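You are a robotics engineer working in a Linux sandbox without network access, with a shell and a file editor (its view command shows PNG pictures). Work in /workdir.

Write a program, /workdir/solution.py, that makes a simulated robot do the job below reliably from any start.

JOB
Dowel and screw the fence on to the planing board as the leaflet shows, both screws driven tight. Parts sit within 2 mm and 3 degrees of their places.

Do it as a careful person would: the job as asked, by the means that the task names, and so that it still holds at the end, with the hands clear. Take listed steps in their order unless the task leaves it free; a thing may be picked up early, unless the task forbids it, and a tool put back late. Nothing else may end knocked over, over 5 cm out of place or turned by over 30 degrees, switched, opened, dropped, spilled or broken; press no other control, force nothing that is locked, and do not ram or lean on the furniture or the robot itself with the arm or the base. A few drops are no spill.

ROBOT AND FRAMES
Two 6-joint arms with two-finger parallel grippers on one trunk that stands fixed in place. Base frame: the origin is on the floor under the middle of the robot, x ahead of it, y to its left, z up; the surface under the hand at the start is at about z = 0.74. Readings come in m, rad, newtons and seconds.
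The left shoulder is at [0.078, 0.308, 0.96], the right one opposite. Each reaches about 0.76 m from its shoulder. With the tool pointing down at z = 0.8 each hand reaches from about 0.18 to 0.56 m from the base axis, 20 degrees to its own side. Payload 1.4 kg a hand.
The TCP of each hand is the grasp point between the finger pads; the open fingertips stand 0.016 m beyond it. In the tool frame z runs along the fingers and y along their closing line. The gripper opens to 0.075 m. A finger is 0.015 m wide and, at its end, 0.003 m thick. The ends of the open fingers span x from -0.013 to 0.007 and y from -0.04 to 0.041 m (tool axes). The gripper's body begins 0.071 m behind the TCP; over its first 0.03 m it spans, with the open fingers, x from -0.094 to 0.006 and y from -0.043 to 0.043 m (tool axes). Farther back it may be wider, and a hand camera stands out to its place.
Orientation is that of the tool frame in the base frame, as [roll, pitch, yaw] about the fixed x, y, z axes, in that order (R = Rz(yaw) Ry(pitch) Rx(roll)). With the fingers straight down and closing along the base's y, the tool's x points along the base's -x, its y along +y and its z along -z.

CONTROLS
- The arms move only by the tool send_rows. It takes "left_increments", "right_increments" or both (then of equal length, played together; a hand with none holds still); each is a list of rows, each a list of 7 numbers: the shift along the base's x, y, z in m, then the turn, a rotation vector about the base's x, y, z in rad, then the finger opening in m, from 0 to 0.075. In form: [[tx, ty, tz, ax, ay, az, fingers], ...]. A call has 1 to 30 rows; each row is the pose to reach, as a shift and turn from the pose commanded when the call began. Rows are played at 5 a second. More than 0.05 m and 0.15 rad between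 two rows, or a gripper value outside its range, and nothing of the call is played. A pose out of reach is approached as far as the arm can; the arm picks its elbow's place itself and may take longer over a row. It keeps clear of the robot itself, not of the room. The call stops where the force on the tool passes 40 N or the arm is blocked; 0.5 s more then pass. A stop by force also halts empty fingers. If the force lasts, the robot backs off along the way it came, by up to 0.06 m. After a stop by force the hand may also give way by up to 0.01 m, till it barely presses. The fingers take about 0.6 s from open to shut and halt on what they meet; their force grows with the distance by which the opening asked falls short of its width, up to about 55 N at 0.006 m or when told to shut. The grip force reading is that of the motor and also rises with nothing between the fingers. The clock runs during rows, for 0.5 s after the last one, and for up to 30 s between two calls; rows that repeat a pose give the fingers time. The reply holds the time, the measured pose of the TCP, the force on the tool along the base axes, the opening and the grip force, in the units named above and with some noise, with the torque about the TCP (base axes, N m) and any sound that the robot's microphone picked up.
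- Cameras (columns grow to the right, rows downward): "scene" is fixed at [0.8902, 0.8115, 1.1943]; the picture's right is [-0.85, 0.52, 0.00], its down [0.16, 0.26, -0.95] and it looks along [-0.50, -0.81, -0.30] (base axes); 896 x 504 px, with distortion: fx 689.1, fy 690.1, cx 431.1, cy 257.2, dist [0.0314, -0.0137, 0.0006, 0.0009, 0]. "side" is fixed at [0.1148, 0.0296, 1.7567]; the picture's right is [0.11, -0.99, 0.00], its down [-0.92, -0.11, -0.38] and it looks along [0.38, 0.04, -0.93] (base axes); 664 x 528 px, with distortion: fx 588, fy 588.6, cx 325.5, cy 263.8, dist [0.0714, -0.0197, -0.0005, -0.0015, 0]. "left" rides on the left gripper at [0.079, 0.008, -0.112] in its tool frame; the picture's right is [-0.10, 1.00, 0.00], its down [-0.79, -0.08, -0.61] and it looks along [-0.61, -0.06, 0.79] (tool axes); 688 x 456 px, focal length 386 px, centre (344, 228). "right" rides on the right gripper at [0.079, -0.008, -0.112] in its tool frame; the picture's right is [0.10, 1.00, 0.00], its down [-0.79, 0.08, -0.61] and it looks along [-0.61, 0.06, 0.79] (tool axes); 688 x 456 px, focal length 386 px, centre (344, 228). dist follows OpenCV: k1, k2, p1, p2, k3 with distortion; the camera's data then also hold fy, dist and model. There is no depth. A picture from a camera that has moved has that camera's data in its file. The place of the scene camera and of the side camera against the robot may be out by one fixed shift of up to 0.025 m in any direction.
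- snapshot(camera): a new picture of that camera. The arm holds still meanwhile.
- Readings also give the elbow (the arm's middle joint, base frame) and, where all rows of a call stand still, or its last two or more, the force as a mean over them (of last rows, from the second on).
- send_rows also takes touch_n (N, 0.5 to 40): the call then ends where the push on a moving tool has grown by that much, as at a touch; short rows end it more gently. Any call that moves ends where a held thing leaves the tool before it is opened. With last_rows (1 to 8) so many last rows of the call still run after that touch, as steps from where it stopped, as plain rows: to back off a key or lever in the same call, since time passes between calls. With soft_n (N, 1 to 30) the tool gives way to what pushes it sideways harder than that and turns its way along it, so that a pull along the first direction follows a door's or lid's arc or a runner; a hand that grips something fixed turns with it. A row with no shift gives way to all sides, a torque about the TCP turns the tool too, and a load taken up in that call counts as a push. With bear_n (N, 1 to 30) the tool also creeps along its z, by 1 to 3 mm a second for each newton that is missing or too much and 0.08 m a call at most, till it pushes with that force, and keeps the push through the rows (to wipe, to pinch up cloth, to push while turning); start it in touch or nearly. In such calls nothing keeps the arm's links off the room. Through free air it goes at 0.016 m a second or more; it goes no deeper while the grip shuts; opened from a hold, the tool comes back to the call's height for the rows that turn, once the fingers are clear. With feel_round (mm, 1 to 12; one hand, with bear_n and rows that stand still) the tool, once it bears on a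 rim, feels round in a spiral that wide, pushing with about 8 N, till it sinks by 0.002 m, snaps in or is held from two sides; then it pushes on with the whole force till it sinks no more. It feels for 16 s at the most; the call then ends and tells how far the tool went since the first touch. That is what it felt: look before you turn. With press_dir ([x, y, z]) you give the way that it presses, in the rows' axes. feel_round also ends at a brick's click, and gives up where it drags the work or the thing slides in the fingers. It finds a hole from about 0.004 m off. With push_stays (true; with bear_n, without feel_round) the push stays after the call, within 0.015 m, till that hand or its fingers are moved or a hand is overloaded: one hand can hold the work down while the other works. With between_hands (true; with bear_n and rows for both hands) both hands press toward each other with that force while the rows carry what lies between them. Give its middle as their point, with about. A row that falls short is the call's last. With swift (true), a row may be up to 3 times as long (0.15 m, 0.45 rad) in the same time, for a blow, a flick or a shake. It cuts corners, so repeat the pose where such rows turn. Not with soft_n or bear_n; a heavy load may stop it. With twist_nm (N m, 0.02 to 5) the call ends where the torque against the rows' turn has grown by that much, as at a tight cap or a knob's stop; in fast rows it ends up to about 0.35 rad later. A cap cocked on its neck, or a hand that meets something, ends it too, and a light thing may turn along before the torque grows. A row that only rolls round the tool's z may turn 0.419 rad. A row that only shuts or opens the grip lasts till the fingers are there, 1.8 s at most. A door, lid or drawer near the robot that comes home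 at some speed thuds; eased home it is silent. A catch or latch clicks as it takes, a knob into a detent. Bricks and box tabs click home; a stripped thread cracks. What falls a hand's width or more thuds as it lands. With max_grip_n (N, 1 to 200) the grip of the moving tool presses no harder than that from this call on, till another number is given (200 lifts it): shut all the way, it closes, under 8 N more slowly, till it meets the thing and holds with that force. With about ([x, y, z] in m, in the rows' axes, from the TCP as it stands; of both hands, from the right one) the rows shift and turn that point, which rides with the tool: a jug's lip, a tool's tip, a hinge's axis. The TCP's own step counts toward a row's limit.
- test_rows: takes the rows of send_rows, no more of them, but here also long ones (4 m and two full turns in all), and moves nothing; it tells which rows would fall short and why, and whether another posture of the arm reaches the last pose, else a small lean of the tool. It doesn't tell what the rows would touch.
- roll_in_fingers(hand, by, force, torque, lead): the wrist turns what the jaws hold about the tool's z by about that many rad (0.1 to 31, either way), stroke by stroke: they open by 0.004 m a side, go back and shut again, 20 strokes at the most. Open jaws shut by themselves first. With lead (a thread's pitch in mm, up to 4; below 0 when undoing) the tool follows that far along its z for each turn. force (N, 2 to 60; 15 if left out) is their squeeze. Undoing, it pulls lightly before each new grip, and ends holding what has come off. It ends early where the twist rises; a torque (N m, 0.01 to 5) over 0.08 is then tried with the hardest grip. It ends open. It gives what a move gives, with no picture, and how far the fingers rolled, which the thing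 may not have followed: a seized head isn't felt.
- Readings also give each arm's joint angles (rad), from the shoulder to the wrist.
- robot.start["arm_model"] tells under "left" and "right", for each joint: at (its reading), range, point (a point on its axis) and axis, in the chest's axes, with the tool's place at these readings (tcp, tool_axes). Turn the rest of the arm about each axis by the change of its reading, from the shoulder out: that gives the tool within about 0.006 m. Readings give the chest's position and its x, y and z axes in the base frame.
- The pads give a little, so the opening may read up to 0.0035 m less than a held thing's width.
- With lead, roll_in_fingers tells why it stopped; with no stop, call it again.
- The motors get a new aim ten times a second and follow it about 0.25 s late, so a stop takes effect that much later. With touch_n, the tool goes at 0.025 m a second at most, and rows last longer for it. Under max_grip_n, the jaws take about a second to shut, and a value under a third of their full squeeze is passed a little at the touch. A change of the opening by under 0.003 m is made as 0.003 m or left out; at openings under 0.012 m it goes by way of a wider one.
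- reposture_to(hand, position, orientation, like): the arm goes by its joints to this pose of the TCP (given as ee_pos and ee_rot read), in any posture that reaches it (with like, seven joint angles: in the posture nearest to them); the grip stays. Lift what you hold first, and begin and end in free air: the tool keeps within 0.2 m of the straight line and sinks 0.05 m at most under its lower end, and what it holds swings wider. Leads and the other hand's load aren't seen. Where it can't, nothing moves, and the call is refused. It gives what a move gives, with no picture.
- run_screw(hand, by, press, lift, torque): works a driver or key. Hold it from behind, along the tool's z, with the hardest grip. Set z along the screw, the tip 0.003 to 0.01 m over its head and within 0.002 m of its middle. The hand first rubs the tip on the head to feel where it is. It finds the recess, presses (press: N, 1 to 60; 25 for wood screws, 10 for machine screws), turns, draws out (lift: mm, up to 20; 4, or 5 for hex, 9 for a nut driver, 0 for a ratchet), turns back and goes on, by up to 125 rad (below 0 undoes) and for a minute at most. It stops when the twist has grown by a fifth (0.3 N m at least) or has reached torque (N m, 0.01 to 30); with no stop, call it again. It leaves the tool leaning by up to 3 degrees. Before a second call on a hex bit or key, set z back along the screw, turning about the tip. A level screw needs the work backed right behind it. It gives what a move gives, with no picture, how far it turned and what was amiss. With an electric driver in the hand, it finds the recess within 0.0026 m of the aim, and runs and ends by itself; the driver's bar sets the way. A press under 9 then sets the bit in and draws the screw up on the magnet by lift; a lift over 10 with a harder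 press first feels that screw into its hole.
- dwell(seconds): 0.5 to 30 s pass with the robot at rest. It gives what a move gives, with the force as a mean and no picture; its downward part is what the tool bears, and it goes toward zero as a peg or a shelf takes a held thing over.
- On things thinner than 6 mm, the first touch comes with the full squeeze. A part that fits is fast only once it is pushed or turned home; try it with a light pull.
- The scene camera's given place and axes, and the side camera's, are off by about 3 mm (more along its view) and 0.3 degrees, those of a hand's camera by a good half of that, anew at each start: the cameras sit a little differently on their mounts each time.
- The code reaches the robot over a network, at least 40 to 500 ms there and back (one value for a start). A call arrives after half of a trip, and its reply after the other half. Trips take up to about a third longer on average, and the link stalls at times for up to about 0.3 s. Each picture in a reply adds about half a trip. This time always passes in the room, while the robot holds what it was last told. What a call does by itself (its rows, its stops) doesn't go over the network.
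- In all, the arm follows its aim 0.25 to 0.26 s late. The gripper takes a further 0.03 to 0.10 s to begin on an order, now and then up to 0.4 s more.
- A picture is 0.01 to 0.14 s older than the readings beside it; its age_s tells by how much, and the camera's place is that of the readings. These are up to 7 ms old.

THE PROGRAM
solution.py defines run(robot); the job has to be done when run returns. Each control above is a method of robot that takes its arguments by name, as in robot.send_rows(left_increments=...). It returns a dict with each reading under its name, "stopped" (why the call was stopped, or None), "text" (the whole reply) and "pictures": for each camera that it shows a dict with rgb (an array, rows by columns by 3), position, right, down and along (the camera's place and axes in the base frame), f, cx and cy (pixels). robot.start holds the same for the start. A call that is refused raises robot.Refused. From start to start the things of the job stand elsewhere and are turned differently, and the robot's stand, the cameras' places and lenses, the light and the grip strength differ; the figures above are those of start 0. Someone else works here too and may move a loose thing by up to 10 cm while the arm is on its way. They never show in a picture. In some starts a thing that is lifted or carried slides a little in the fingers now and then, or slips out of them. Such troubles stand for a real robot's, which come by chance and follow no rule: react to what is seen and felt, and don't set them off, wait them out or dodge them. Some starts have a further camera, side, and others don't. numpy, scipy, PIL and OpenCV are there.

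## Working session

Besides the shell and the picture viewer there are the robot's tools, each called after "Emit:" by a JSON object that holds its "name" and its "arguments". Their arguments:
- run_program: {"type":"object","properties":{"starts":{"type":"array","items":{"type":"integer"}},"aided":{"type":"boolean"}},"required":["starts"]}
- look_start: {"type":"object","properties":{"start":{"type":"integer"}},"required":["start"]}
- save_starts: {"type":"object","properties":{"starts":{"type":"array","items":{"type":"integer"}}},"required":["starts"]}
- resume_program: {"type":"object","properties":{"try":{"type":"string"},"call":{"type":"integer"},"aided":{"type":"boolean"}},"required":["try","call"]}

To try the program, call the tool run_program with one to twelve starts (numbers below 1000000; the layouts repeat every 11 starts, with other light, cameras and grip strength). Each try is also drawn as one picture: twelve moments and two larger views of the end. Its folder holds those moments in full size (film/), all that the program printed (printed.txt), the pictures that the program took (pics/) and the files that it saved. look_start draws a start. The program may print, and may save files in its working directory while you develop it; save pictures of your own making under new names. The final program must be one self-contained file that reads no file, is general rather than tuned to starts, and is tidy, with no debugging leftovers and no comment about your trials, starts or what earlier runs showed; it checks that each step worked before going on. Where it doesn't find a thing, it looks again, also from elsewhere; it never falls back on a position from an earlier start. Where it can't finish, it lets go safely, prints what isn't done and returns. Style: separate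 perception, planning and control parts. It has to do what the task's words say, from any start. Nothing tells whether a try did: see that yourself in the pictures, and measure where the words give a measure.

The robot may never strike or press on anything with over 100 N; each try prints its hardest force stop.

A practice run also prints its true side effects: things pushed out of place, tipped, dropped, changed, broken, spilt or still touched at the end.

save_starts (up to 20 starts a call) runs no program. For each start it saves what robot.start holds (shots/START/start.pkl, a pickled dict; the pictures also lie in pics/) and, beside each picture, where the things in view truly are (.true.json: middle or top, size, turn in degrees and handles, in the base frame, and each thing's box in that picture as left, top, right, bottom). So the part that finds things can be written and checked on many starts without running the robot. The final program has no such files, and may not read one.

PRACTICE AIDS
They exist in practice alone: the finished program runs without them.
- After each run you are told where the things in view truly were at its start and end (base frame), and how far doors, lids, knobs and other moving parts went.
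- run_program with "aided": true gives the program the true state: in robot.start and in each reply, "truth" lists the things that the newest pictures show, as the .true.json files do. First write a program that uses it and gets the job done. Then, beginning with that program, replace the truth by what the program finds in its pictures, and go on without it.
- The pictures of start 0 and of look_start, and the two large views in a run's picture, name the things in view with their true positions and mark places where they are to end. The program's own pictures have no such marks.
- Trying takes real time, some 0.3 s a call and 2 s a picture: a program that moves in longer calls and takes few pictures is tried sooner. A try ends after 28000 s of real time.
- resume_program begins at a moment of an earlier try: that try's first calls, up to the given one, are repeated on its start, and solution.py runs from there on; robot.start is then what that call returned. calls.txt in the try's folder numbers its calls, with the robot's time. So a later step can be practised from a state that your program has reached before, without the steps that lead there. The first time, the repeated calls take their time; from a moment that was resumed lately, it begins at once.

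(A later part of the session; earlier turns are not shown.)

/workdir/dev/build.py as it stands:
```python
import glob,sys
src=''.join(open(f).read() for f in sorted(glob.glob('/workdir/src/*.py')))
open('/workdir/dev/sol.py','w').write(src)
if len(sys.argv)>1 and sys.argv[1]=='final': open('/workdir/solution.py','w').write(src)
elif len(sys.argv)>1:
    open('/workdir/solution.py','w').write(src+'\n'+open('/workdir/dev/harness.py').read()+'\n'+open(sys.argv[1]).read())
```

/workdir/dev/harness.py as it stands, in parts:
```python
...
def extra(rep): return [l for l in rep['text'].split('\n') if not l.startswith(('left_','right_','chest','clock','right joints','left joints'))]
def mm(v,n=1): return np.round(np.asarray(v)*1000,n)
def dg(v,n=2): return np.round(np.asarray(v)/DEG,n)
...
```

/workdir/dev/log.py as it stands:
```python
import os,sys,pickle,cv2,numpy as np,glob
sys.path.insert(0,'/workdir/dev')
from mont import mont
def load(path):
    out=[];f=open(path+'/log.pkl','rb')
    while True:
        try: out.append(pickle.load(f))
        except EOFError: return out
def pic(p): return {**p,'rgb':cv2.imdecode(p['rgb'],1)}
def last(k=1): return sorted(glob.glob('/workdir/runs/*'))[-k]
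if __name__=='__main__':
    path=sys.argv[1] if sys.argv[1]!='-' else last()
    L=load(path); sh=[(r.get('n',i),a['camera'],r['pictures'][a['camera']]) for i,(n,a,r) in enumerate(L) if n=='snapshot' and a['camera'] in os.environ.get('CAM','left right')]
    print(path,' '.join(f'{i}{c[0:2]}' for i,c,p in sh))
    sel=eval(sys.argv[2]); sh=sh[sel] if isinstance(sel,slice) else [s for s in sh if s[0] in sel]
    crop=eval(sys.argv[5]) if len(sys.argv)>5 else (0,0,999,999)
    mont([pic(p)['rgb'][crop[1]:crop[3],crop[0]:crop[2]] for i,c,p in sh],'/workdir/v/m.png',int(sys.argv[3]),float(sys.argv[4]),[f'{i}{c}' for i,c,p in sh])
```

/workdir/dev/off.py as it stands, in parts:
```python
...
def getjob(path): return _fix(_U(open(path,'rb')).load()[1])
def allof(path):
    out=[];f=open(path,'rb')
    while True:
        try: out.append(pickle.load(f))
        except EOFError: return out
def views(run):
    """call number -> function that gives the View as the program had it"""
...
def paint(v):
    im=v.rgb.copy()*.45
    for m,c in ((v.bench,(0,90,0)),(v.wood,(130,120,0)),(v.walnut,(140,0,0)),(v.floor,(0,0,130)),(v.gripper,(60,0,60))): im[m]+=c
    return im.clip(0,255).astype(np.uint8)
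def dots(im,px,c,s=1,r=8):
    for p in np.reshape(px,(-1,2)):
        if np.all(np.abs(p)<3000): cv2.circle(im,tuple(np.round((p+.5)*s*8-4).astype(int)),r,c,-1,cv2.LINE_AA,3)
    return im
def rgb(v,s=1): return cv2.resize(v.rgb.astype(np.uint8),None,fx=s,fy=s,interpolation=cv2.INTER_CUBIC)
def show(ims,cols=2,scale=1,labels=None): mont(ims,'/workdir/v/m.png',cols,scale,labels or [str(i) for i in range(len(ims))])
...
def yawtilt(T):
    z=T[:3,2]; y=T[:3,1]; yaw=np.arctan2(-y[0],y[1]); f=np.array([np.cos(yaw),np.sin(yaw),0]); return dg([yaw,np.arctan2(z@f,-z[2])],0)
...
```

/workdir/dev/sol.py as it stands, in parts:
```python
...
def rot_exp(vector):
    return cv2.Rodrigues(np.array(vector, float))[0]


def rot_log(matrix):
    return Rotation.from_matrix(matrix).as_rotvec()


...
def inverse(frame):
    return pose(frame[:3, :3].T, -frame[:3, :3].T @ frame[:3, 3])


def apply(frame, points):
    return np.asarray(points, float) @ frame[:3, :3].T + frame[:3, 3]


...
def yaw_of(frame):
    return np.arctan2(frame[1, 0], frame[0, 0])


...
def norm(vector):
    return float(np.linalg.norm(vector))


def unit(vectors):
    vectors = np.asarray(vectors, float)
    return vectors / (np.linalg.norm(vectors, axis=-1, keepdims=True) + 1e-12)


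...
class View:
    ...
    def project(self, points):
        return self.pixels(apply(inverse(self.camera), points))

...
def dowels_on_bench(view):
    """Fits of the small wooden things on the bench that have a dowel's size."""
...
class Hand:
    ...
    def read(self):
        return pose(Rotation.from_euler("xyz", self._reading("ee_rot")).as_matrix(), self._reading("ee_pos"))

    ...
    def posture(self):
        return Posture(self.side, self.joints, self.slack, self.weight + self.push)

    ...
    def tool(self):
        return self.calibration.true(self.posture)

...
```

View /workdir/v/m.png

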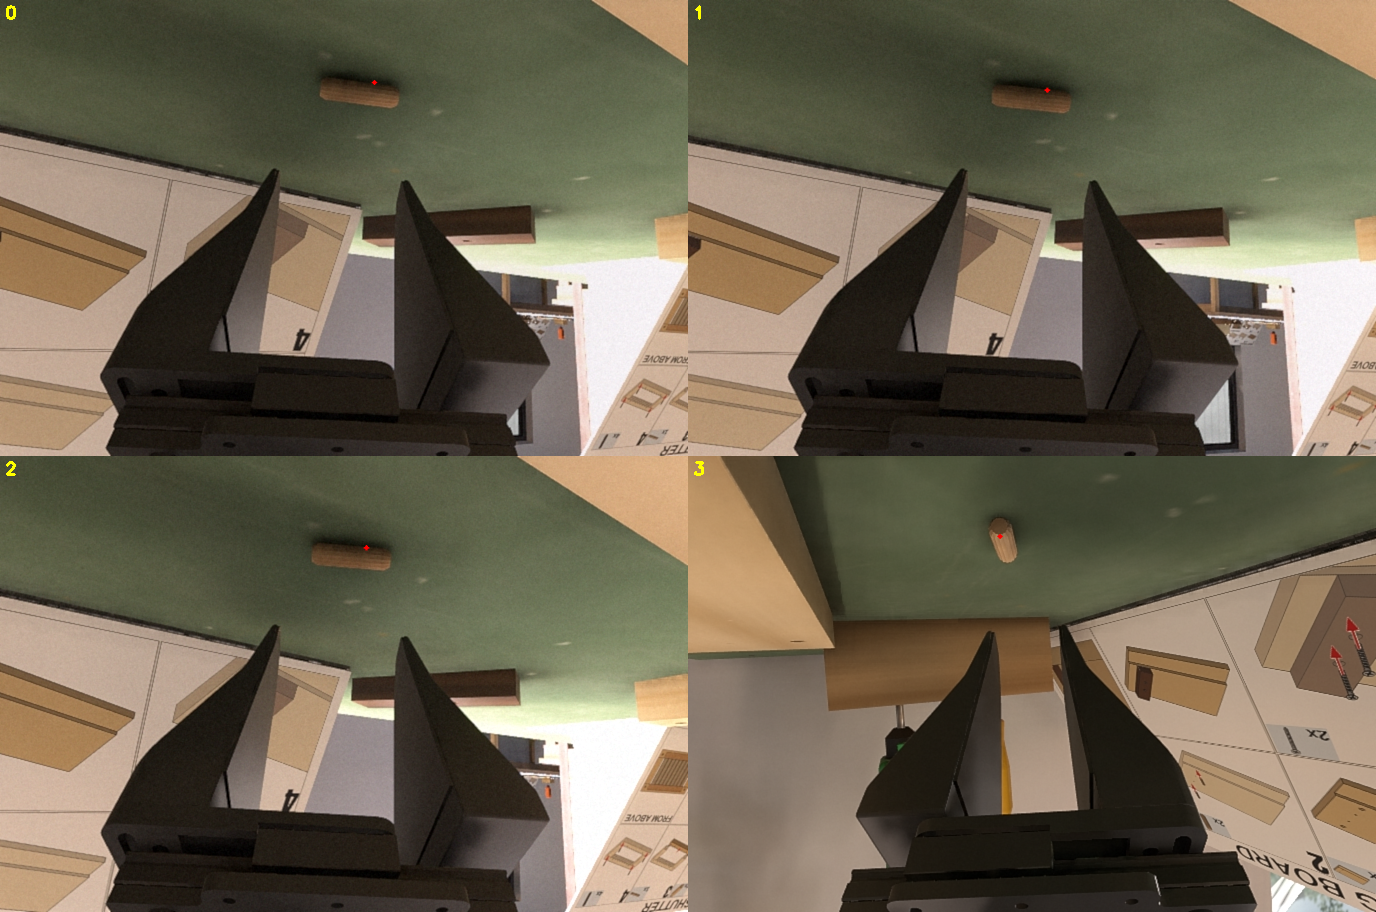

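```bash
cd /workdir && cat > dev/t36.py <<'EOF'
exec(open('/workdir/dev/off.py').read())
import re
for run in sorted(glob.glob('runs/05[56]_start*')):
    N=open(run+'/notes.txt').read().split('\n'); V=None
    for i,l in enumerate(N):
        if ' seen ' in l and ' take ' in N[i+1]:
            if V is None: V=views(run); L={r['n']:r for n,a,r in load(run)}
            n=int(l.split()[0]); v=V[n](); F=dowels_on_bench(v); T=[t for t in L[n]['truth'] if 'dowel' in t['name'] and t['centre'][2]<.745]
            if not F or not T: print(run[5:],n,'none'); continue
            f=min(F,key=lambda f:norm(f.world[:3,3]-v.tool[:3,3])); t=min(T,key=lambda t:norm(t['centre']-f.world[:3,3]))
            s=f.world[:3,3]-v.camera[:3,3]; u=unit(s*(1,1,0))
            print(run[5:],n,v.side,yawtilt(v.tool),'side',dg(np.arcsin(v.tool[2,1]),0),'open',mm(v.opening,0),'ratio',round(norm(s[:2])/-s[2],2),'range err',mm((f.world[:3,3]-t['centre'])@u),N[i+1].split(' ',3)[3])
EOF
python3 dev/t36.py
```

```text
055_start36 32 none
055_start36 121 right [-15.  42.] side 20.0 open 26.0 ratio 1.64 range err -2.0 height 2.8 width 6.2
055_start36 189 none
055_start36 242 none
055_start37 33 right [102.  30.] side -0.0 open 26.0 ratio 1.17 range err 3.1 height 0.3 width 6.1
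055_start37 125 left [-54.  47.] side 20.0 open 26.0 ratio 1.83 range err -11.1 height 3.2 width 6.1
055_start38 33 right [56. 40.] side 0.0 open 26.0 ratio 1.65 range err -0.9 height 3.1 width 6.1
055_start38 129 left [16. 45.] side -0.0 open 26.0 ratio 1.84 range err 2.4 height 2.5 width 6.1
055_start39 34 left [-39.  30.] side 1.0 open 26.0 ratio 1.18 range err 4.0 height 2.5 width 6.2
055_start39 139 none
055_start40 32 left [-12.  30.] side 0.0 open 26.0 ratio 1.15 range err -6.7 height 1.3 width 6.2
055_start40 143 right [-28.  41.] side 12.0 open 26.0 ratio 1.61 range err -4.6 height 2.2 width 6.2
055_start41 32 left [-103.   30.] side -0.0 open 26.0 ratio 1.13 range err -1.0 height 0.7 width 6.4
055_start41 139 none
055_start42 32 left [-91.  30.] side 0.0 open 26.0 ratio 1.17 range err 2.6 height 2.5 width 6.2
055_start42 118 right [15. 40.] side -0.0 open 46.0 ratio 1.66 range err 3.1 height 3.2 width 28.8
055_start43 32 right [-21.  30.] side 0.0 open 46.0 ratio 1.18 range err -0.0 height 2.8 width 28.9
055_start43 134 none
055_start44 32 left [-48.  30.] side 1.0 open 26.0 ratio 1.21 range err -6.9 height 3.5 width 6.3
055_start44 127 right [48. 40.] side 0.0 open 26.0 ratio 1.69 range err 4.4 height 3.2 width 6.3
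055_start45 32 left [-29.  30.] side 0.0 open 26.0 ratio 1.17 range err -8.9 height 1.9 width 6.3
055_start45 114 right [-55.  15.] side 12.0 open 26.0 ratio 0.78 range err -9.1 height 0.2 width 6.3
055_start46 33 right [41. 30.] side 0.0 open 26.0 ratio 1.18 range err 4.1 height 1.8 width 6.3
055_start46 142 left [-23.  30.] side 0.0 open 46.0 ratio 1.14 range err 1.7 height 2.3 width 29.0
055_start46 208 none
055_start46 230 none
055_start46 252 none
056_start47 32 none
056_start47 127 right [-14.  46.] side 12.0 open 24.0 ratio 1.99 range err 1.7 height 4.1 width 6.5
056_start48 33 right [103.  30.] side -0.0 open 24.0 ratio 1.22 range err 3.7 height 1.2 width 6.3
056_start48 157 left [-55.  46.] side 12.0 open 24.0 ratio 1.91 range err -8.5 height 1.2 width 6.3
056_start49 33 right [53. 40.] side 0.0 open 24.0 ratio 1.67 range err -1.0 height 2.6 width 6.7
056_start49 129 none
056_start50 50 left [-39.  30.] side 1.0 open 24.0 ratio 1.15 range err 0.7 height 1.5 width 6.8
056_start50 133 none
056_start51 32 left [-11.  30.] side 0.0 open 24.0 ratio 1.15 range err -6.4 height 2.0 width 6.4
056_start51 135 right [-28.  46.] side 12.0 open 24.0 ratio 1.75 range err -5.6 height 2.2 width 6.4
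056_start52 32 left [-102.   30.] side 0.0 open 24.0 ratio 1.21 range err 2.3 height 2.7 width 6.5
056_start52 137 none
056_start53 32 left [-91.  30.] side -0.0 open 28.0 ratio 1.2 range err 3.7 height 2.3 width 6.4
056_start53 131 right [17. 40.] side -0.0 open 46.0 ratio 1.64 range err 8.0 height 4.0 width 0.0
056_start53 151 right [15. 40.] side -0.0 open 46.0 ratio 1.67 range err 7.4 height 4.2 width 0.0
056_start53 171 right [19. 40.] side -0.0 open 46.0 ratio 1.68 range err 7.4 height 4.7 width 0.0
056_start53 192 left [-68.  53.] side -0.0 open 24.0 ratio 2.83 range err 6.3 height 1.5 width 6.6
056_start54 32 right [68. 30.] side -0.0 open 24.0 ratio 1.24 range err -6.0 height 3.0 width 6.5
056_start54 171 right [41. 53.] side -0.0 open 42.0 ratio 3.05 range err 1.1 height 2.2 width 6.8
056_start54 204 none
056_start55 32 left [-51.  30.] side 0.0 open 24.0 ratio 1.18 range err -8.2 height 2.4 width 6.5
056_start55 129 right [46. 40.] side -0.0 open 24.0 ratio 1.71 range err 3.8 height 2.3 width 6.5
056_start56 32 left [-29.  30.] side 0.0 open 24.0 ratio 1.15 range err -9.4 height 2.3 width 6.5
056_start56 123 none
056_start57 33 right [42. 30.] side -0.0 open 24.0 ratio 1.16 range err 4.1 height 1.9 width 6.4
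056_start57 139 left [-25.  30.] side 1.0 open 46.0 ratio 1.17 range err 1.5 height 2.9 width 29.2
```

```bash
cd /workdir && W=170 dev/n runs/056_start54 | sed -n '/CHECKPOINT dowel1/,/CHECKPOINT dowel2/p' | grep -v -e " bed [0-9]" | head -24; cat > dev/t35.py <<'EOF'
exec(open('/workdir/dev/off.py').read())
run='runs/056_start54'; V=views(run); ims=[]
L={r['n']:(n,a,r) for n,a,r in load(run)}
for n in (147,159,171,190,204):
    v=V[n](); im=rgb(v,1); T=[t for t in L[n][2]['truth'] if 'dowel' in t['name'] and t.get('tilt',90)>45]
    print(n,v.side,yawtilt(v.tool),dg(np.arcsin(v.tool[2,1]),0),mm(v.tool[:3,3]),mm(v.opening),[(t['centre'],t['yaw']) for t in T],[(mm(f.world[:3,3]),dg(yaw_of(f.world),0),f.share) for f in dowels_on_bench(v)])
    for t in T: dots(im,v.project(np.array(t['centre'])),(255,0,0),1,16)
    ims.append(im)
    if n==159: ims.append(paint(v))
show(ims,2,.9)
EOF
python3 dev/t35.py; sed -n '/^def fit_dowel/,/^def dowel_shading/p' src/22_things.py
```

```text
145 CHECKPOINT dowel1
145 clock 204.8
145 dowel [714.2 -82.9 744] right cost 5.29
147 TROUBLE the dowel is no longer where it was sight_dowel:1182 < _fetch:2177 < _staged:2152 < fit:2138 < persist:2697
157 dowel [721 -72.2 744] right cost 2.54
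159 TROUBLE the dowel is no longer where it was sight_dowel:1182 < _fetch:2177 < _staged:2152 < fit:2138 < persist:2697
169 dowel [714.8 -81.3 744] right cost 5.29
171 seen [9.2 11.6 0] -3.3
178 take right height 2.2 width 6.8
184 put 2.7
190 match 0.71 [0.71, 0.06, 0.34] 0.17
190 on bed [-6 21.5 28] 90.0
190 TROUBLE the dowel lies badly _take_upright:2188 < fit:2138 < persist:2697
202 match 0.7 [0.08, 0.7, 0.35] 0.19
202 on bed [-6 21.5 28] 90.0
202 dowel [456.6 -173.7 768] right cost 0.2
204 seen [-0.3 0.4 0] -0.43
211 take right height 2.3 width 6.5
218 put 2.9
224 match 0.78 [0.78, 0.27] 0.26
224 on bed [-4.5 30.5 28] -0.0
232 take right height 4.2 width 6.5
236 held 7.3 [-1.4 2] 0.119
243 surface 2.7
147 right [44. 53.] 0.0 [706.3 -94.6 788.1] 42.5 [([0.418, -0.27, 0.764], 119.0), ([0.719, -0.066, 0.744], 171.0)] []
159 right [ 1. 51.] 0.0 [710.1 -66.6 792.9] 45.7 [([0.418, -0.27, 0.764], 119.0), ([0.719, -0.066, 0.744], 171.0)] []
171 right [41. 53.] -0.0 [705.9 -82.9 792.4] 41.8 [([0.418, -0.27, 0.764], 119.0), ([0.719, -0.066, 0.744], 171.0)] [(array([724. , -69.7, 744. ]), np.float64(-92.0), 0.8333333333333334)]
190 right [ -0. -15.] 0.0 [ 455.5 -295.4  809.3] 0.0 [([0.418, -0.27, 0.764], 128.0), ([0.459, -0.17, 0.768], -11.0)] []
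204 right [77. 30.] 0.0 [ 455.5 -180.1  813.1] 24.1 [([0.418, -0.27, 0.764], 128.0), ([0.459, -0.17, 0.768], -11.0)] []
def fit_dowel(view, frame, shift, turn, on_bench):
    """The fit of a dowel that lies near a pose."""
    shape = Shape.rod(apply(inverse(frame), view.camera[:3, 3]), DOWEL_RADIUS, DOWEL_LENGTH)
    masks = (~view.bench, ~view.timber) if on_bench else (~view.gripper, None)
    return fit_shape(view, shape, inverse(view.tool) @ frame, lying(view, frame, shift, turn, 0.05), *masks, reaches=(4, 3, 2, 2))


def dowels_on_bench(view):
    """Fits of the small wooden things on the bench that have a dowel's size."""
    height = TABLE + DOWEL_RADIUS
    count, labels, stats, _ = cv2.connectedComponentsWithStats(view.timber.astype(np.uint8))
    fits = []
    for label in range(1, count):
        if not 40 < stats[label, cv2.CC_STAT_AREA] < 6000:
            continue
        blob = labels == label
        around = grow(blob, 5) & ~grow(blob, 2)
        pixels = np.argwhere(blob)[:, ::-1].astype(float)
        if view.bench[around].mean() < 0.6 or not view.shows(pixels).all():
            continue
        points = view.on_level(pixels, height)
        if np.ptp(points, axis=0).max() > 0.07:
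            continue
        middle = points.mean(0)
        for axis in np.linalg.svd(points - middle, full_matrices=False)[2][:2]:
            fit = fit_dowel(view, flat_pose(*middle[:2], np.arctan2(axis[1], axis[0]), height), 0.003, 15 * DEG, True)
            outline = view.outline(view.project(apply(fit.world, DOWEL_SKIN)))
            fit.overlap = (outline & blob).sum() / (outline | blob).sum()
            if fit.overlap > 0.62 and fit.share > 0.5:
                fits.append(fit)
                break
    return fits


def dowel_shading(grid, toward):
```

View /workdir/v/m.png

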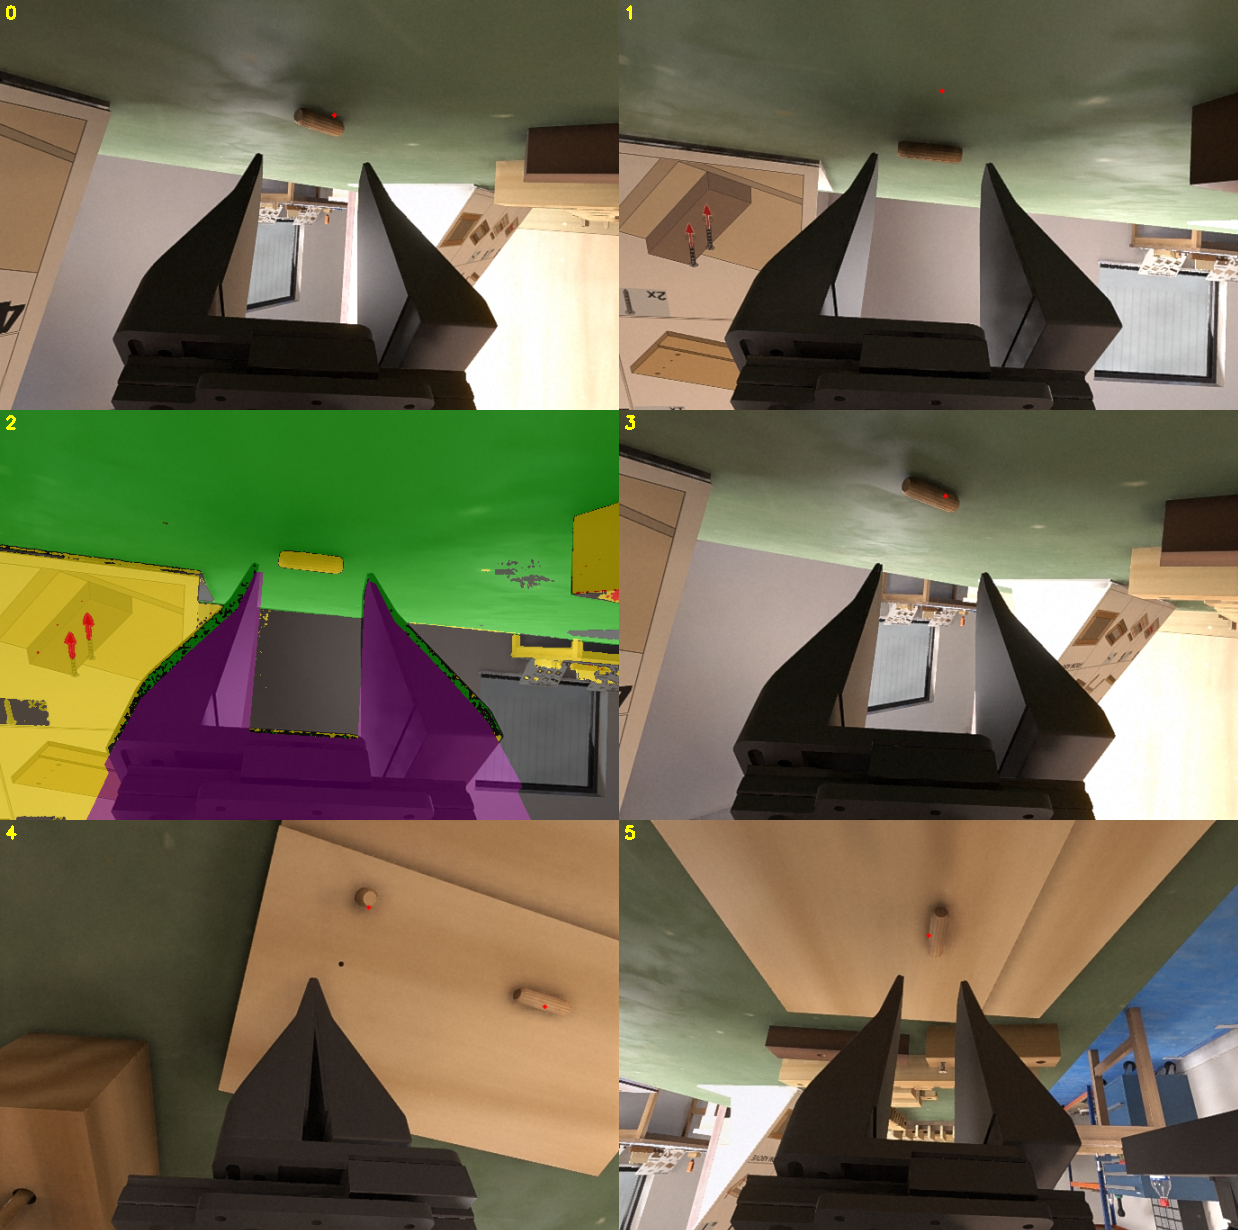

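```bash
cd /workdir && cat > dev/t37.py <<'EOF'
exec(open('/workdir/dev/off.py').read())
run='runs/056_start54'; V=views(run)
L={r['n']:(n,a,r) for n,a,r in load(run)}
for n in (145,146,147,157,158,159,169,170,171,172,173):
    nm,a,r=L[n]; print(n,nm,len(a.get('right_increments',[])),r['clock'],mm(r['right_ee_pos']),np.array(r['right_ee_rot']),np.array(r['right_joint angles']),r['right_ft_force'],extra(r)[:2],[ (p.get('age_s'),mm(p['position'])) for p in r['pictures'].values()])
    if n in V: print('    ',V[n]().posture.__dict__, mm(V[n]().camera[:3,3]))
job=getjob(run+'/dowel1.pkl'); print(job.crew.calibration.terms['right'], job.crew.right.arm.straight)
EOF
python3 dev/t37.py; sed -n 1,160p src/10_arm.py
```

```text
145 send_rows 5 204.8 [ 420.4 -269.2  833.9] [ 3.089  0.309 -3.095] [0.061 0.367 0.    1.988 0.476 1.524 0.014] [0.4, 0.3, -1.6] [] []
146 send_rows 13 208.4 [704.1 -84.1 798. ] [ 3.095  0.981 -2.384] [ 0.229  1.337  0.     0.668  0.243  1.094 -0.321] [-7.0, -0.8, 0.8] [] []

# =============================================================================
# The arm's model: kinematics, and what separates the true pose from the reading
# =============================================================================

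# The hand in the tool frame. A finger is given slice by slice: z, thickness, far x. Its near side is flat.
FINGER = np.array([[0.0175, 0.0014, 0.003], [0.0160, 0.0028, -0.002], [-0.009, 0.006, -0.026],
                   [-0.034, 0.017, -0.052], [-0.052, 0.024, -0.072], [-0.070, 0.025, -0.094]])
FINGER_NEAR = 0.0065
FINGERTIP = np.array([FINGER_NEAR, 0.0, 0.016])
FINGER_END = np.array([0.004, 0.0, 0.0175])
PALM = -0.060
CAMERA = np.array([0.079, 0.0, -0.112])


class Kinematics:
    """Closed-form kinematics. Joints: base, shoulder, elbow, wrist pitch, wrist yaw, roll."""

    TOOL = np.array([[0.0, 0, 1], [0, 1, 0], [-1, 0, 0]])
    MASSES = (1.5, 1.0, 0.5, 1.0)

    def __init__(self, model, chest):
        used = [0, 1, 3, 4, 5, 6]
        rest = np.array([0, 0, np.pi / 2, 0, np.pi / 2, 0])
        at, limits, points, axes = (np.array(model[k], float)[used] for k in ("at", "range", "point", "axis"))
        chain, joints = pose(place=chest), []
        for turn, point, axis in zip(rest - at, points, unit(axes)):
            joints.append(apply(chain, point))
            chain = chain @ turn_about(point, rot_exp(axis * turn))
        tcp = apply(chain, model["tcp"])
        self.base = np.r_[joints[0][:2], joints[1][2]]
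        self.shoulder = joints[1][0] - joints[0][0]
        self.upper = joints[2][2] - joints[1][2]
        self.fore = (joints[3] - joints[2])[[0, 2]]
        self.straight = np.arctan2(self.fore[1], self.fore[0]) + 0.03
        self.wrist = joints[4][0] - joints[3][0]
        self.hand = np.array([joints[3][2] - tcp[2], 0, tcp[0] - joints[4][0]])
        sense = np.sign(axes[0][2])
        limits[4] = np.pi / 2 - limits[4]
        limits = np.sort(limits * np.array([sense, 1, 1, 1, sense, sense])[:, None])
        self.low, self.high = limits.T

    def chain(self, q):
        """The tool's pose, and a point and an axis for each joint."""
        turn = rot_z(q[0])
        slope = q[1] + q[2] - np.pi / 2
        pitched = turn @ rot_y(slope + q[3])
        shoulder = self.base + turn[:, 0] * self.shoulder
        elbow = shoulder + turn @ rot_y(q[1])[:, 2] * self.upper
        wrist = elbow + turn @ rot_y(slope) @ [self.fore[0], 0, self.fore[1]]
        centre = wrist + pitched[:, 0] * self.wrist
        rotation = pitched @ rot_z(q[4]) @ rot_x(q[5]) @ self.TOOL
        points = np.array([self.base, shoulder, elbow, wrist, centre, centre])
        axes = np.array([UP, turn[:, 1], turn[:, 1], turn[:, 1], pitched[:, 2], rotation[:, 2]])
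        return pose(rotation, centre + rotation @ self.hand), points, axes

    def forward(self, q):
        return self.chain(q)[0]

    def solve(self, tool):
        """Joint angles for a pose, and the length that the arm could still stretch."""
        centre = tool[:3, 3] - tool[:3, :3] @ self.hand - self.base
        azimuth = np.arctan2(centre[1], centre[0])
        m = rot_z(-azimuth) @ tool[:3, :3] @ self.TOOL.T
        pitch = np.arctan2(-m[2, 0], m[0, 0])
        x = np.hypot(centre[0], centre[1]) - self.shoulder - self.wrist * np.cos(pitch)
        z = centre[2] + self.wrist * np.sin(pitch)
        a, b, span = self.upper, np.hypot(*self.fore), np.hypot(x, z)
        bend = np.arccos(min(1, max(-1, (span ** 2 - a * a - b * b) / (2 * a * b))))
        shoulder = np.pi / 2 - np.arctan2(z, x) - np.arctan2(b * np.sin(bend), a + b * np.cos(bend))
        elbow = bend + np.arctan2(self.fore[1], self.fore[0])
        q = np.array([azimuth, shoulder, elbow, pitch - shoulder - elbow + np.pi / 2,
                      np.arcsin(min(1, max(-1, m[1, 0]))), np.arctan2(-m[1, 2], m[1, 1])])
        return q, a + b - span

    def joints(self, tool):
        return self.solve(tool)[0]

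    def margin(self, q):
        """How far the joints are from their stops."""
        return min(np.min(q - self.low), np.min(self.high - q))

    def weight_torques(self, q):
        """What the arm's own weight does to each joint."""
        _, points, axes = self.chain(q)
        centres = [(points[1] + points[2]) / 2, (points[2] + points[3]) / 2, points[4], points[4] + 0.055 * axes[5]]
        carried = np.array(self.MASSES) * (np.array([1, 2, 3, 5]) >= np.arange(6)[:, None])
        lever = carried @ np.array(centres) - carried.sum(1)[:, None] * points
        return 9.81 * (axes[:, 1] * lever[:, 0] - axes[:, 0] * lever[:, 1])

    def load_torques(self, q, loads):
        """What loads do to each joint. A load is a force in the base's axes and its point in the tool frame."""
        tool, points, axes = self.chain(q)
        return sum((np.sum(np.cross(apply(tool, point) - points, force) * axes, 1) for force, point in loads), np.zeros(6))


class Posture:
    """An arm's state: the joints' readings, where each stands in its play, and the loads on the tool."""

    def __init__(self, side, joints, slack, loads=()):
        self.side, self.joints, self.slack, self.loads = side, joints, slack, loads


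class Calibration:
    """Estimates what separates each tool's true pose from its reading, from sightings of the bed and the fingertips.

    An arm's terms are its base's shift and turn, its wrist's offsets and sag, and its camera's shift and turn.
    """

    BASE, WRIST, SAG, MOUNT = slice(0, 6), slice(6, 9), slice(9, 11), slice(11, 17)
    MEAN = np.r_[np.zeros(9), 0.5 * DEG, 0.33 * DEG, np.zeros(6)]
    SPREAD = np.r_[[0.0045] * 3, [0.5 * DEG] * 3, [1.5 * DEG] * 3, [0.15 * DEG] * 2, [0.0015] * 3, [0.15 * DEG] * 3]
    ARM_SAG = np.array([0.025, 0.13]) * DEG
    PLAY = 0.15 * DEG
    NOISE = spread(0.0006, 0.08 * DEG)

    def __init__(self, kinematics):
        self.kinematics = kinematics
        self.terms = {side: self.MEAN.copy() for side in kinematics}
        self.marks = []
        self.sightings = []
        self.fingertips = {}
        self.bench_colours = {}
        self.misfit = 0.0

    def _torques(self, posture):
        arm = self.kinematics[posture.side]
        return arm.weight_torques(posture.joints) + arm.load_torques(posture.joints, posture.loads)

    def _bend(self, slack, torques, terms):
        """True angles less readings. A joint under torque lies at that end of its play."""
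        leaning = np.clip(torques / 0.12, -1, 1)
        play = leaning * self.PLAY + (1 - np.abs(leaning)) * slack
        return play + np.r_[0, self.ARM_SAG, terms[self.SAG], 0] * torques + np.r_[0, 0, 0, terms[self.WRIST]]

    def _base(self, side, terms):
        point = self.kinematics[side].base
        return pose(place=point) @ twist_exp(terms[self.BASE]) @ pose(place=-point)

    def _true(self, posture, torques, terms):
        bent = posture.joints + self._bend(posture.slack, torques, terms)
        return self._base(posture.side, terms) @ self.kinematics[posture.side].forward(bent)

    def true(self, posture):
        """Where the tool truly is."""
        return self._true(posture, self._torques(posture), self.terms[posture.side])

    def base(self, side):
        return self._base(side, self.terms[side])

    def nominal(self, side, true):
        """A true pose as seen from the arm's own base."""
        return inverse(self.base(side)) @ true

    def joints(self, side, true, slack=np.zeros(6), loads=()):
        """The readings at which the tool truly has this pose."""
        terms = self.terms[side]
        bent = self.kinematics[side].joints(self.nominal(side, true))
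        return bent - self._bend(slack, self._torques(Posture(side, bent, slack, loads)), terms)
Traceback (most recent call last):
  File "/workdir/dev/t37.py", line 5, in <module>
    nm,a,r=L[n]; print(n,nm,len(a.get('right_increments',[])),r['clock'],mm(r['right_ee_pos']),np.array(r['right_ee_rot']),np.array(r['right_joint angles']),r['right_ft_force'],extra(r)[:2],[ (p.get('age_s'),mm(p['position'])) for p in r['pictures'].values()])
                                                              ~^^^^^^^^^
KeyError: 'clock'
```

```bash
cd /workdir && sed -i "s/r\['clock'\]/r.get('clock')/; s/mm(r\['right_ee_pos'\]),np.array(r\['right_ee_rot'\]),np.array(r\['right_joint angles'\]),r\['right_ft_force'\]/[r.get('right_'+k) for k in ('ee_pos','ee_rot','joint angles','ft_force')]/" dev/t37.py && python3 dev/t37.py
```

```text
145 send_rows 5 204.8 [[0.4204, -0.2692, 0.8339], [3.089, 0.309, -3.095], [0.061, 0.367, 0.0, 1.988, 0.476, 1.524, 0.014], [0.4, 0.3, -1.6]] [] []
146 send_rows 13 208.4 [[0.7041, -0.0841, 0.798], [3.095, 0.981, -2.384], [0.229, 1.337, 0.0, 0.668, 0.243, 1.094, -0.321], [-7.0, -0.8, 0.8]] [] []
147 snapshot 0 None [None, None, None, None] ['taken'] [(0.017, array([ 611. , -189.4,  790.8]))]
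     {'side': 'right', 'joints': array([ 0.229 ,  1.3363,  0.6667,  0.2433,  0.4768, -0.3212]), 'slack': array([-0.0026, -0.0026,  0.0026,  0.0026, -0.0026,  0.0026]), 'loads': []} [ 611.  -197.1  789.6]
157 snapshot 0 None [None, None, None, None] ['taken'] [(0.028, array([ 344.5, -176.9, 1059.7]))]
     {'side': 'right', 'joints': array([0.419 , 0.5807, 1.1411, 1.2919, 0.0501, 0.0193]), 'slack': array([-0.0026,  0.0026, -0.0026, -0.0026,  0.0016, -0.0023]), 'loads': []} [ 346.2 -182.2 1064.2]
158 send_rows 12 235.1 [[0.7109, -0.0567, 0.8013], [3.011, 0.933, 3.075], [0.398, 1.393, 0.0, 0.524, 0.307, 1.813, 0.279], [-1.2, -0.6, -0.1]] [] []
159 snapshot 0 None [None, None, None, None] ['taken'] [(0.04, array([572., -72., 800.]))]
     {'side': 'right', 'joints': array([ 0.3983,  1.396 ,  0.5188,  0.3099, -0.2431,  0.2786]), 'slack': array([ 0.0026, -0.0026,  0.0026,  0.0026,  0.0026, -0.0026]), 'loads': []} [571.9 -80.1 797.7]
169 snapshot 0 None [None, None, None, None] ['taken'] [(0.045, array([ 365.6, -211.6, 1060.8]))]
     {'side': 'right', 'joints': array([ 0.3988,  0.5741,  1.1383,  1.2967,  0.0828, -0.2746]), 'slack': array([-0.0026, -0.0026,  0.0026,  0.0019,  0.0026, -0.0026]), 'loads': []} [ 367.7 -216.5 1066.5]
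170 send_rows 12 262.9 [[0.7045, -0.0751, 0.8026], [3.093, 0.991, -2.44], [0.251, 1.306, 0.0, 0.721, 0.187, 1.15, -0.265], [-9.2, -1.8, 2.0]] [] []
171 snapshot 0 None [None, None, None, None] ['taken'] [(0.02, array([ 609.1, -174.4,  797.7]))]
     {'side': 'right', 'joints': array([ 0.2517,  1.3055,  0.7233,  0.1844,  0.4193, -0.2639]), 'slack': array([ 0.0026, -0.0026,  0.0026,  0.0026, -0.0026, -0.0026]), 'loads': []} [ 609.2 -179.9  796.2]
172 send_rows 5 264.9 [[0.7108, -0.067, 0.7726], [3.072, 0.976, -2.518], [0.272, 1.428, 0.0, 0.588, 0.194, 1.213, -0.208], [0.0, 0.4, -1.2]] [] []
173 send_rows 2 266.0 [[0.715, -0.0618, 0.7846], [3.088, 0.997, -2.497], [0.278, 1.431, 0.0, 0.546, 0.209, 1.211, -0.209], [4.4, 0.1, -1.2]] [] []
[ 0.0064  0.0065 -0.0015  0.0004 -0.0204 -0.008   0.0416 -0.0399 -0.0318  0.0056  0.0051 -0.0002 -0.0005  0.0008 -0.0005  0.0004  0.    ] 0.27003824408361266
```

```bash
cd /workdir && cat > dev/e21.py <<'EOF'
@guarded
def run(robot):
    f=open('/workdir/runs/056_start54/log.pkl','rb')
    while True:
        n,a,r=pickle.load(f)
        if r['n']==158: break
    rep=robot.send_rows(**a); print(np.round(a['right_increments'],3)); print(rep['clock'],rep['right_ee_pos'],rep['right_ee_rot']); ims=[]
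    for k in range(4):
        p=robot.snapshot(camera='right')['pictures']['right']; print(p['position'],p['along'],p.get('age_s')); ims.append(p['rgb'][:230,150:550])
    rep=robot.dwell(seconds=.5); print(rep['clock'],rep['right_ee_pos'],rep['right_ee_rot'])
    cv2.imwrite('/workdir/v/m.png',np.vstack([np.hstack(ims[:2]),np.hstack(ims[2:])])[...,::-1])
EOF
python3 dev/build.py dev/e21.py
```

```text
(no output)
```

Emit:
{"name": "resume_program", "arguments": {"try": "056_start54", "call": 157}}

```text
start 54: the program ran to its end; ended at 234 s after 6 calls; force stops 0; side effects: none; picture: runs/060_start54/film.png
truly, at the start (base frame, m): rebated birch bed middle [0.461, -0.191, 0.752], turned 79.0 degrees; walnut fence middle [0.579, 0.031, 0.751], turned 169.0 degrees; wooden dowel middle [0.607, -0.219, 0.744], turned -20.0 degrees; wooden dowel middle [0.719, -0.066, 0.744], turned 171.0 degrees; wood screw middle [0.441, 0.018, 0.763], turned 1.0 degrees; wood screw middle [0.471, 0.019, 0.763], turned 1.0 degrees; electric cross screwdriver middle [0.567, -0.421, 0.899], turned 0.0 degrees; walnut peg middle [0.405, 0.271, 0.765], turned 90.0 degrees; way bar (green end pushed in: it drives in; red: o middle [0.567, -0.426, 0.848], slid to 0.005 (shut -0.005, open 0.005); walnut peg middle [0.405, 0.239, 0.765], turned 90.0 degrees; electric cross screwdriver shaft middle [0.567, -0.42, 0.795], turned to 0.0 degrees (shut 0.0, open 360.0); walnut peg middle [0.405, 0.207, 0.765], turned 90.0 degrees; peg block middle [0.405, 0.223, 0.751], turned -90.0 degrees; walnut peg middle [0.405, 0.175, 0.765], turned 90.0 degrees; cross screwdriver middle [0.651, -0.42, 0.841], turned 0.0 degrees; tool block middle [0.61, -0.42,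 0.775], turned 0.0 degrees
truly, at the end (base frame, m): rebated birch bed middle [0.461, -0.192, 0.752], turned 79.0 degrees; walnut fence middle [0.579, 0.031, 0.751], turned 169.0 degrees; wooden dowel middle [0.418, -0.27, 0.764], turned 119.0 degrees; wooden dowel middle [0.719, -0.066, 0.744], turned 171.0 degrees; wood screw middle [0.441, 0.018, 0.763], turned 1.0 degrees; wood screw middle [0.471, 0.019, 0.763], turned 1.0 degrees; slotted stile middle [0.525, 0.11, 0.756], turned 1.0 degrees; tenoned rail middle [0.585, 0.178, 0.756], turned -89.0 degrees; walnut peg middle [0.405, 0.271, 0.765], turned 90.0 degrees; walnut peg middle [0.405, 0.239, 0.765], turned 90.0 degrees; screw stand middle [0.426, 0.017, 0.756], turned 2.0 degrees; walnut peg middle [0.405, 0.207, 0.765], turned 90.0 degrees; peg block middle [0.405, 0.223, 0.751], turned -90.0 degrees; walnut peg middle [0.405, 0.175, 0.765], turned 90.0 degrees; planing board leaflet middle [0.865, -0.352, 0.873], turned -97.0 degrees; tenoned rail middle [0.585, 0.247, 0.756], turned -91.0 degrees
truly, parts that move: way bar (green end pushed in: it drives in; red: o slides from -5 (shut) to 5 (open) mm: 5 at the start, 5 to 5 on the way, 5 at the end; electric cross screwdriver shaft turns from 0 (shut) to 360 (open) degrees: 0 at the start, 0 to 0 on the way, 0 at the end
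[[ 0.01   0.003 -0.007  0.002 -0.014 -0.011  0.046]
 [ 0.035  0.01  -0.02   0.008 -0.068 -0.035  0.046]
 [ 0.064  0.019 -0.034  0.017 -0.136 -0.065  0.046]
 [ 0.094  0.027 -0.049  0.029 -0.205 -0.096  0.046]
 [ 0.123  0.035 -0.065  0.042 -0.277 -0.13   0.046]
 [ 0.153  0.043 -0.081  0.059 -0.351 -0.167  0.046]
 [ 0.182  0.05  -0.097  0.079 -0.429 -0.207  0.046]
 [ 0.211  0.056 -0.114  0.103 -0.512 -0.252  0.046]
 [ 0.24   0.062 -0.131  0.132 -0.601 -0.303  0.046]
 [ 0.268  0.066 -0.15   0.169 -0.699 -0.36   0.046]
 [ 0.285  0.068 -0.161  0.195 -0.762 -0.4    0.046]
 [ 0.288  0.069 -0.164  0.202 -0.777 -0.409  0.046]]
231.6 [0.7076, -0.0589, 0.7911] [3.03, 0.916, 3.091]
[ 0.5682 -0.0739  0.7914] [ 0.9953  0.0962 -0.0046] 0.019
[ 0.565  -0.0754  0.7871] [ 0.9952  0.0962 -0.0196] 0.03
[ 0.5679 -0.0731  0.7924] [ 0.9952  0.0974 -0.0028] 0.03
[ 0.5729 -0.0717  0.799 ] [0.9952 0.0963 0.0195] 0.018
233.6 [0.7096, -0.058, 0.7965] [3.021, 0.927, 3.084]
```

View /workdir/v/m.png

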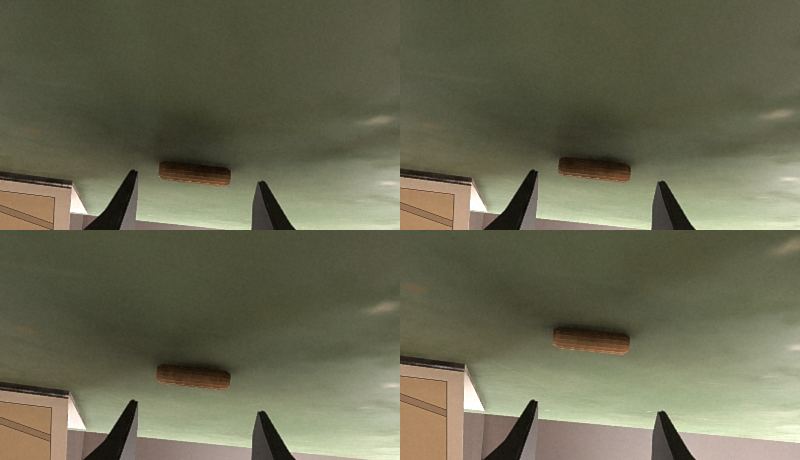

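```bash
cd /workdir && cat > dev/t38.py <<'EOF'
exec(open('/workdir/dev/off.py').read())
rows=[]
for run in sorted(glob.glob('runs/056_start*')):
    L={r['n']:r for n,a,r in load(run)}; D=allof(run+'/views.pkl'); M={'left':[],'right':[]}
    for d in D:
        p=L[d['n']]['pictures'][d['side']]; M[d['side']].append((d,apply(inverse(d['read']),p['position'])))
    for s,l in M.items():
        med=np.median([m for d,m in l],0)
        for d,m in l: rows.append((norm(m-med)*1000,run[-2:],d['n'],s,d['posture']['joints'][2],d['read'][2,3]))
e=np.array([r[0] for r in rows]); print(len(e),np.percentile(e,[50,75,90,95,99]),[(t,(e>t).sum()) for t in (.3,.5,1,2,4)])
for r in sorted(rows)[::-1][:40]: print(round(r[0],1),*r[1:4],'elbow',round(r[4],2),'z',round(r[5],2))
EOF
python3 dev/t38.py; cat > dev/e21.py <<'EOF'
@guarded
def run(robot):
    f=open('/workdir/runs/056_start54/log.pkl','rb')
    while True:
        n,a,r=pickle.load(f)
        if r['n']==158: break
    rep=robot.send_rows(**a); print(rep['clock'],rep['right_ee_pos'],rep['right_ee_rot']); ims=[]; out=[]
    for k in range(36):
        p=robot.snapshot(camera='right')['pictures']['right']; im=p['rgb'][:230,300:400].astype(float); m=(im[...,0]>1.25*im[...,1]); out.append((round(p['position'][2]*1000,1),int(np.argwhere(m)[:,0].mean())))
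    print(out)
    rep=robot.dwell(seconds=.5); print(rep['clock'],rep['right_ee_pos'],rep['right_ee_rot'])
EOF
python3 dev/build.py dev/e21.py
```

```text
860 [0.5291 0.8475 1.2618 1.6586 2.2   ] [(0.3, np.int64(713)), (0.5, np.int64(459)), (1, np.int64(152)), (2, np.int64(14)), (4, np.int64(1))]
4.8 54 147 right elbow 0.67 z 0.8
4.0 54 159 right elbow 0.52 z 0.8
3.5 56 515 left elbow 0.77 z 0.85
3.1 52 17 right elbow 2.06 z 0.84
2.5 48 157 left elbow 0.79 z 0.81
2.4 56 475 right elbow 1.16 z 0.99
2.3 49 519 left elbow 0.94 z 0.92
2.2 56 159 right elbow 1.21 z 0.8
2.2 49 160 right elbow 0.95 z 0.81
2.2 55 65 right elbow 2.04 z 0.81
2.2 48 576 right elbow 0.92 z 0.98
2.2 57 13 right elbow 0.83 z 0.88
2.1 55 17 right elbow 2.13 z 0.95
2.1 55 162 right elbow 1.34 z 0.8
2.0 55 13 right elbow 1.47 z 0.88
2.0 55 32 left elbow 0.86 z 0.8
2.0 53 230 right elbow 1.34 z 0.8
1.9 57 168 right elbow 0.85 z 0.81
1.9 53 357 right elbow 0.96 z 0.82
1.9 49 63 right elbow 1.67 z 0.81
1.9 49 67 right elbow 1.93 z 0.8
1.9 47 181 right elbow 1.13 z 0.8
1.8 50 168 right elbow 1.07 z 0.8
1.8 52 13 right elbow 1.47 z 0.92
1.8 50 464 left elbow 0.74 z 0.89
1.8 50 31 right elbow 1.51 z 0.88
1.8 56 67 right elbow 1.73 z 0.8
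1.8 56 156 right elbow 0.52 z 0.81
1.8 48 194 right elbow 1.25 z 0.8
1.8 57 65 right elbow 1.5 z 0.8
1.8 47 620 right elbow 1.64 z 0.98
1.7 50 163 right elbow 0.72 z 0.82
1.7 55 68 right elbow 1.84 z 0.8
1.7 52 470 right elbow 1.44 z 0.95
1.7 55 159 right elbow 0.82 z 0.81
1.7 54 16 right elbow 2.16 z 0.85
1.7 56 239 right elbow 0.84 z 0.8
1.7 52 400 left elbow 0.77 z 0.9
1.7 56 64 right elbow 1.95 z 0.81
1.7 55 24 left elbow 1.13 z 0.93
```

Emit:
{"name": "resume_program", "arguments": {"try": "056_start54", "call": 157}}

```text
start 54: the program ran to its end; ended at 240 s after 38 calls; force stops 0; side effects: none; picture: runs/061_start54/film.png
truly, at the start (base frame, m): rebated birch bed middle [0.461, -0.191, 0.752], turned 79.0 degrees; walnut fence middle [0.579, 0.031, 0.751], turned 169.0 degrees; wooden dowel middle [0.607, -0.219, 0.744], turned -20.0 degrees; wooden dowel middle [0.719, -0.066, 0.744], turned 171.0 degrees; wood screw middle [0.441, 0.018, 0.763], turned 1.0 degrees; wood screw middle [0.471, 0.019, 0.763], turned 1.0 degrees; electric cross screwdriver middle [0.567, -0.421, 0.899], turned 0.0 degrees; walnut peg middle [0.405, 0.271, 0.765], turned 90.0 degrees; way bar (green end pushed in: it drives in; red: o middle [0.567, -0.426, 0.848], slid to 0.005 (shut -0.005, open 0.005); walnut peg middle [0.405, 0.239, 0.765], turned 90.0 degrees; electric cross screwdriver shaft middle [0.567, -0.42, 0.795], turned to 0.0 degrees (shut 0.0, open 360.0); walnut peg middle [0.405, 0.207, 0.765], turned 90.0 degrees; peg block middle [0.405, 0.223, 0.751], turned -90.0 degrees; walnut peg middle [0.405, 0.175, 0.765], turned 90.0 degrees; cross screwdriver middle [0.651, -0.42, 0.841], turned 0.0 degrees; tool block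 middle [0.61, -0.42, 0.775], turned 0.0 degrees
truly, at the end (base frame, m): rebated birch bed middle [0.461, -0.192, 0.752], turned 79.0 degrees; walnut fence middle [0.579, 0.031, 0.751], turned 169.0 degrees; wooden dowel middle [0.418, -0.27, 0.764], turned 119.0 degrees; wooden dowel middle [0.719, -0.066, 0.744], turned 171.0 degrees; wood screw middle [0.441, 0.018, 0.763], turned 1.0 degrees; wood screw middle [0.471, 0.019, 0.763], turned 1.0 degrees; slotted stile middle [0.525, 0.11, 0.756], turned 1.0 degrees; tenoned rail middle [0.585, 0.178, 0.756], turned -89.0 degrees; walnut peg middle [0.405, 0.271, 0.765], turned 90.0 degrees; walnut peg middle [0.405, 0.239, 0.765], turned 90.0 degrees; screw stand middle [0.426, 0.017, 0.756], turned 2.0 degrees; walnut peg middle [0.405, 0.207, 0.765], turned 90.0 degrees; peg block middle [0.405, 0.223, 0.751], turned -90.0 degrees; walnut peg middle [0.405, 0.175, 0.765], turned 90.0 degrees; planing board leaflet middle [0.865, -0.352, 0.873], turned -97.0 degrees; tenoned rail middle [0.585, 0.247, 0.756], turned -91.0 degrees
truly, parts that move: way bar (green end pushed in: it drives in; red: o slides from -5 (shut) to 5 (open) mm: 5 at the start, 5 to 5 on the way, 5 at the end; electric cross screwdriver shaft turns from 0 (shut) to 360 (open) degrees: 0 at the start, 0 to 0 on the way, 0 at the end
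231.6 [0.7083, -0.0576, 0.797] [3.021, 0.922, 3.084]
[(np.float64(797.6), 163), (np.float64(798.4), 139), (np.float64(800.0), 112), (np.float64(800.5), 108), (np.float64(800.5), 108), (np.float64(800.5), 108), (np.float64(800.6), 108), (np.float64(800.6), 108), (np.float64(800.6), 108), (np.float64(800.6), 108), (np.float64(800.6), 107), (np.float64(800.7), 107), (np.float64(800.7), 107), (np.float64(800.7), 107), (np.float64(800.7), 107), (np.float64(800.7), 107), (np.float64(800.8), 107), (np.float64(800.8), 107), (np.float64(800.8), 107), (np.float64(800.8), 107), (np.float64(800.8), 106), (np.float64(800.9), 106), (np.float64(800.9), 106), (np.float64(800.8), 106), (np.float64(800.8), 106), (np.float64(800.8), 106), (np.float64(800.9), 106), (np.float64(800.9), 106), (np.float64(800.9), 106), (np.float64(800.9), 106), (np.float64(800.9), 106), (np.float64(801.0), 106), (np.float64(801.0), 105), (np.float64(801.0), 105), (np.float64(801.0), 105), (np.float64(801.0), 105)]
240.3 [0.709, -0.0582, 0.7982] [3.018, 0.925, 3.082]
```

```bash
cd /workdir && cat > dev/e21.py <<'EOF'
@guarded
def run(robot):
    f=open('/workdir/runs/056_start54/log.pkl','rb')
    while True:
        n,a,r=pickle.load(f)
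        if r['n']==158: break
    rows=np.array(a['right_increments']); ims=[]
    def row():
        p=robot.snapshot(camera='right')['pictures']['right']; im=p['rgb'][:230,300:400].astype(float); m=(im[...,0]>1.25*im[...,1]); return (float(round(p['position'][2]*1000,1)),int(np.argwhere(m)[:,0].mean()))
    def back():
        b=np.r_[rows[::-1][1:],[[0,0,0,0,0,0,.046]]]; out=[]
        for x in b: out.append([*(x[:3]-rows[-1,:3]),*rot_log(rot_exp(x[3:6])@rot_exp(rows[-1,3:6]).T),.046])
        robot.send_rows(right_increments=out); robot.dwell(seconds=1)
    rep=robot.send_rows(**a); print(rep['clock'],rep['right_ee_pos'],rep['right_ee_rot'],rep['right_joint angles'],rep['right_ft_force'])
    for k in range(4): ims.append(robot.snapshot(camera='scene')['pictures']['scene']['rgb'])
    print(row()); rep=robot.dwell(seconds=.5); print(rep['right_joint angles'])
    cv2.imwrite('/workdir/v/m.png',np.vstack([np.hstack(ims[:2]),np.hstack(ims[2:])])[...,::-1])
    back(); rep=robot.send_rows(**a); print(rep['clock'],rep['right_ee_pos'],[row() for _ in range(5)])
    back(); rep=robot.send_rows(right_increments=np.r_[rows,rows[-1:],rows[-1:],rows[-1:]].tolist()); print(rep['clock'],rep['right_ee_pos'],[row() for _ in range(4)])
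    slow=np.array([np.interp([1,2,3,4,5,6,7,7.8,8.5,9.1,9.6,10,10.5,11,11.5,12],np.arange(1,13),c) for c in rows.T]).T
    back(); rep=robot.send_rows(right_increments=slow.tolist()); print(rep['clock'],rep['right_ee_pos'],[row() for _ in range(4)])
EOF
python3 dev/build.py dev/e21.py
```

```text
(no output)
```

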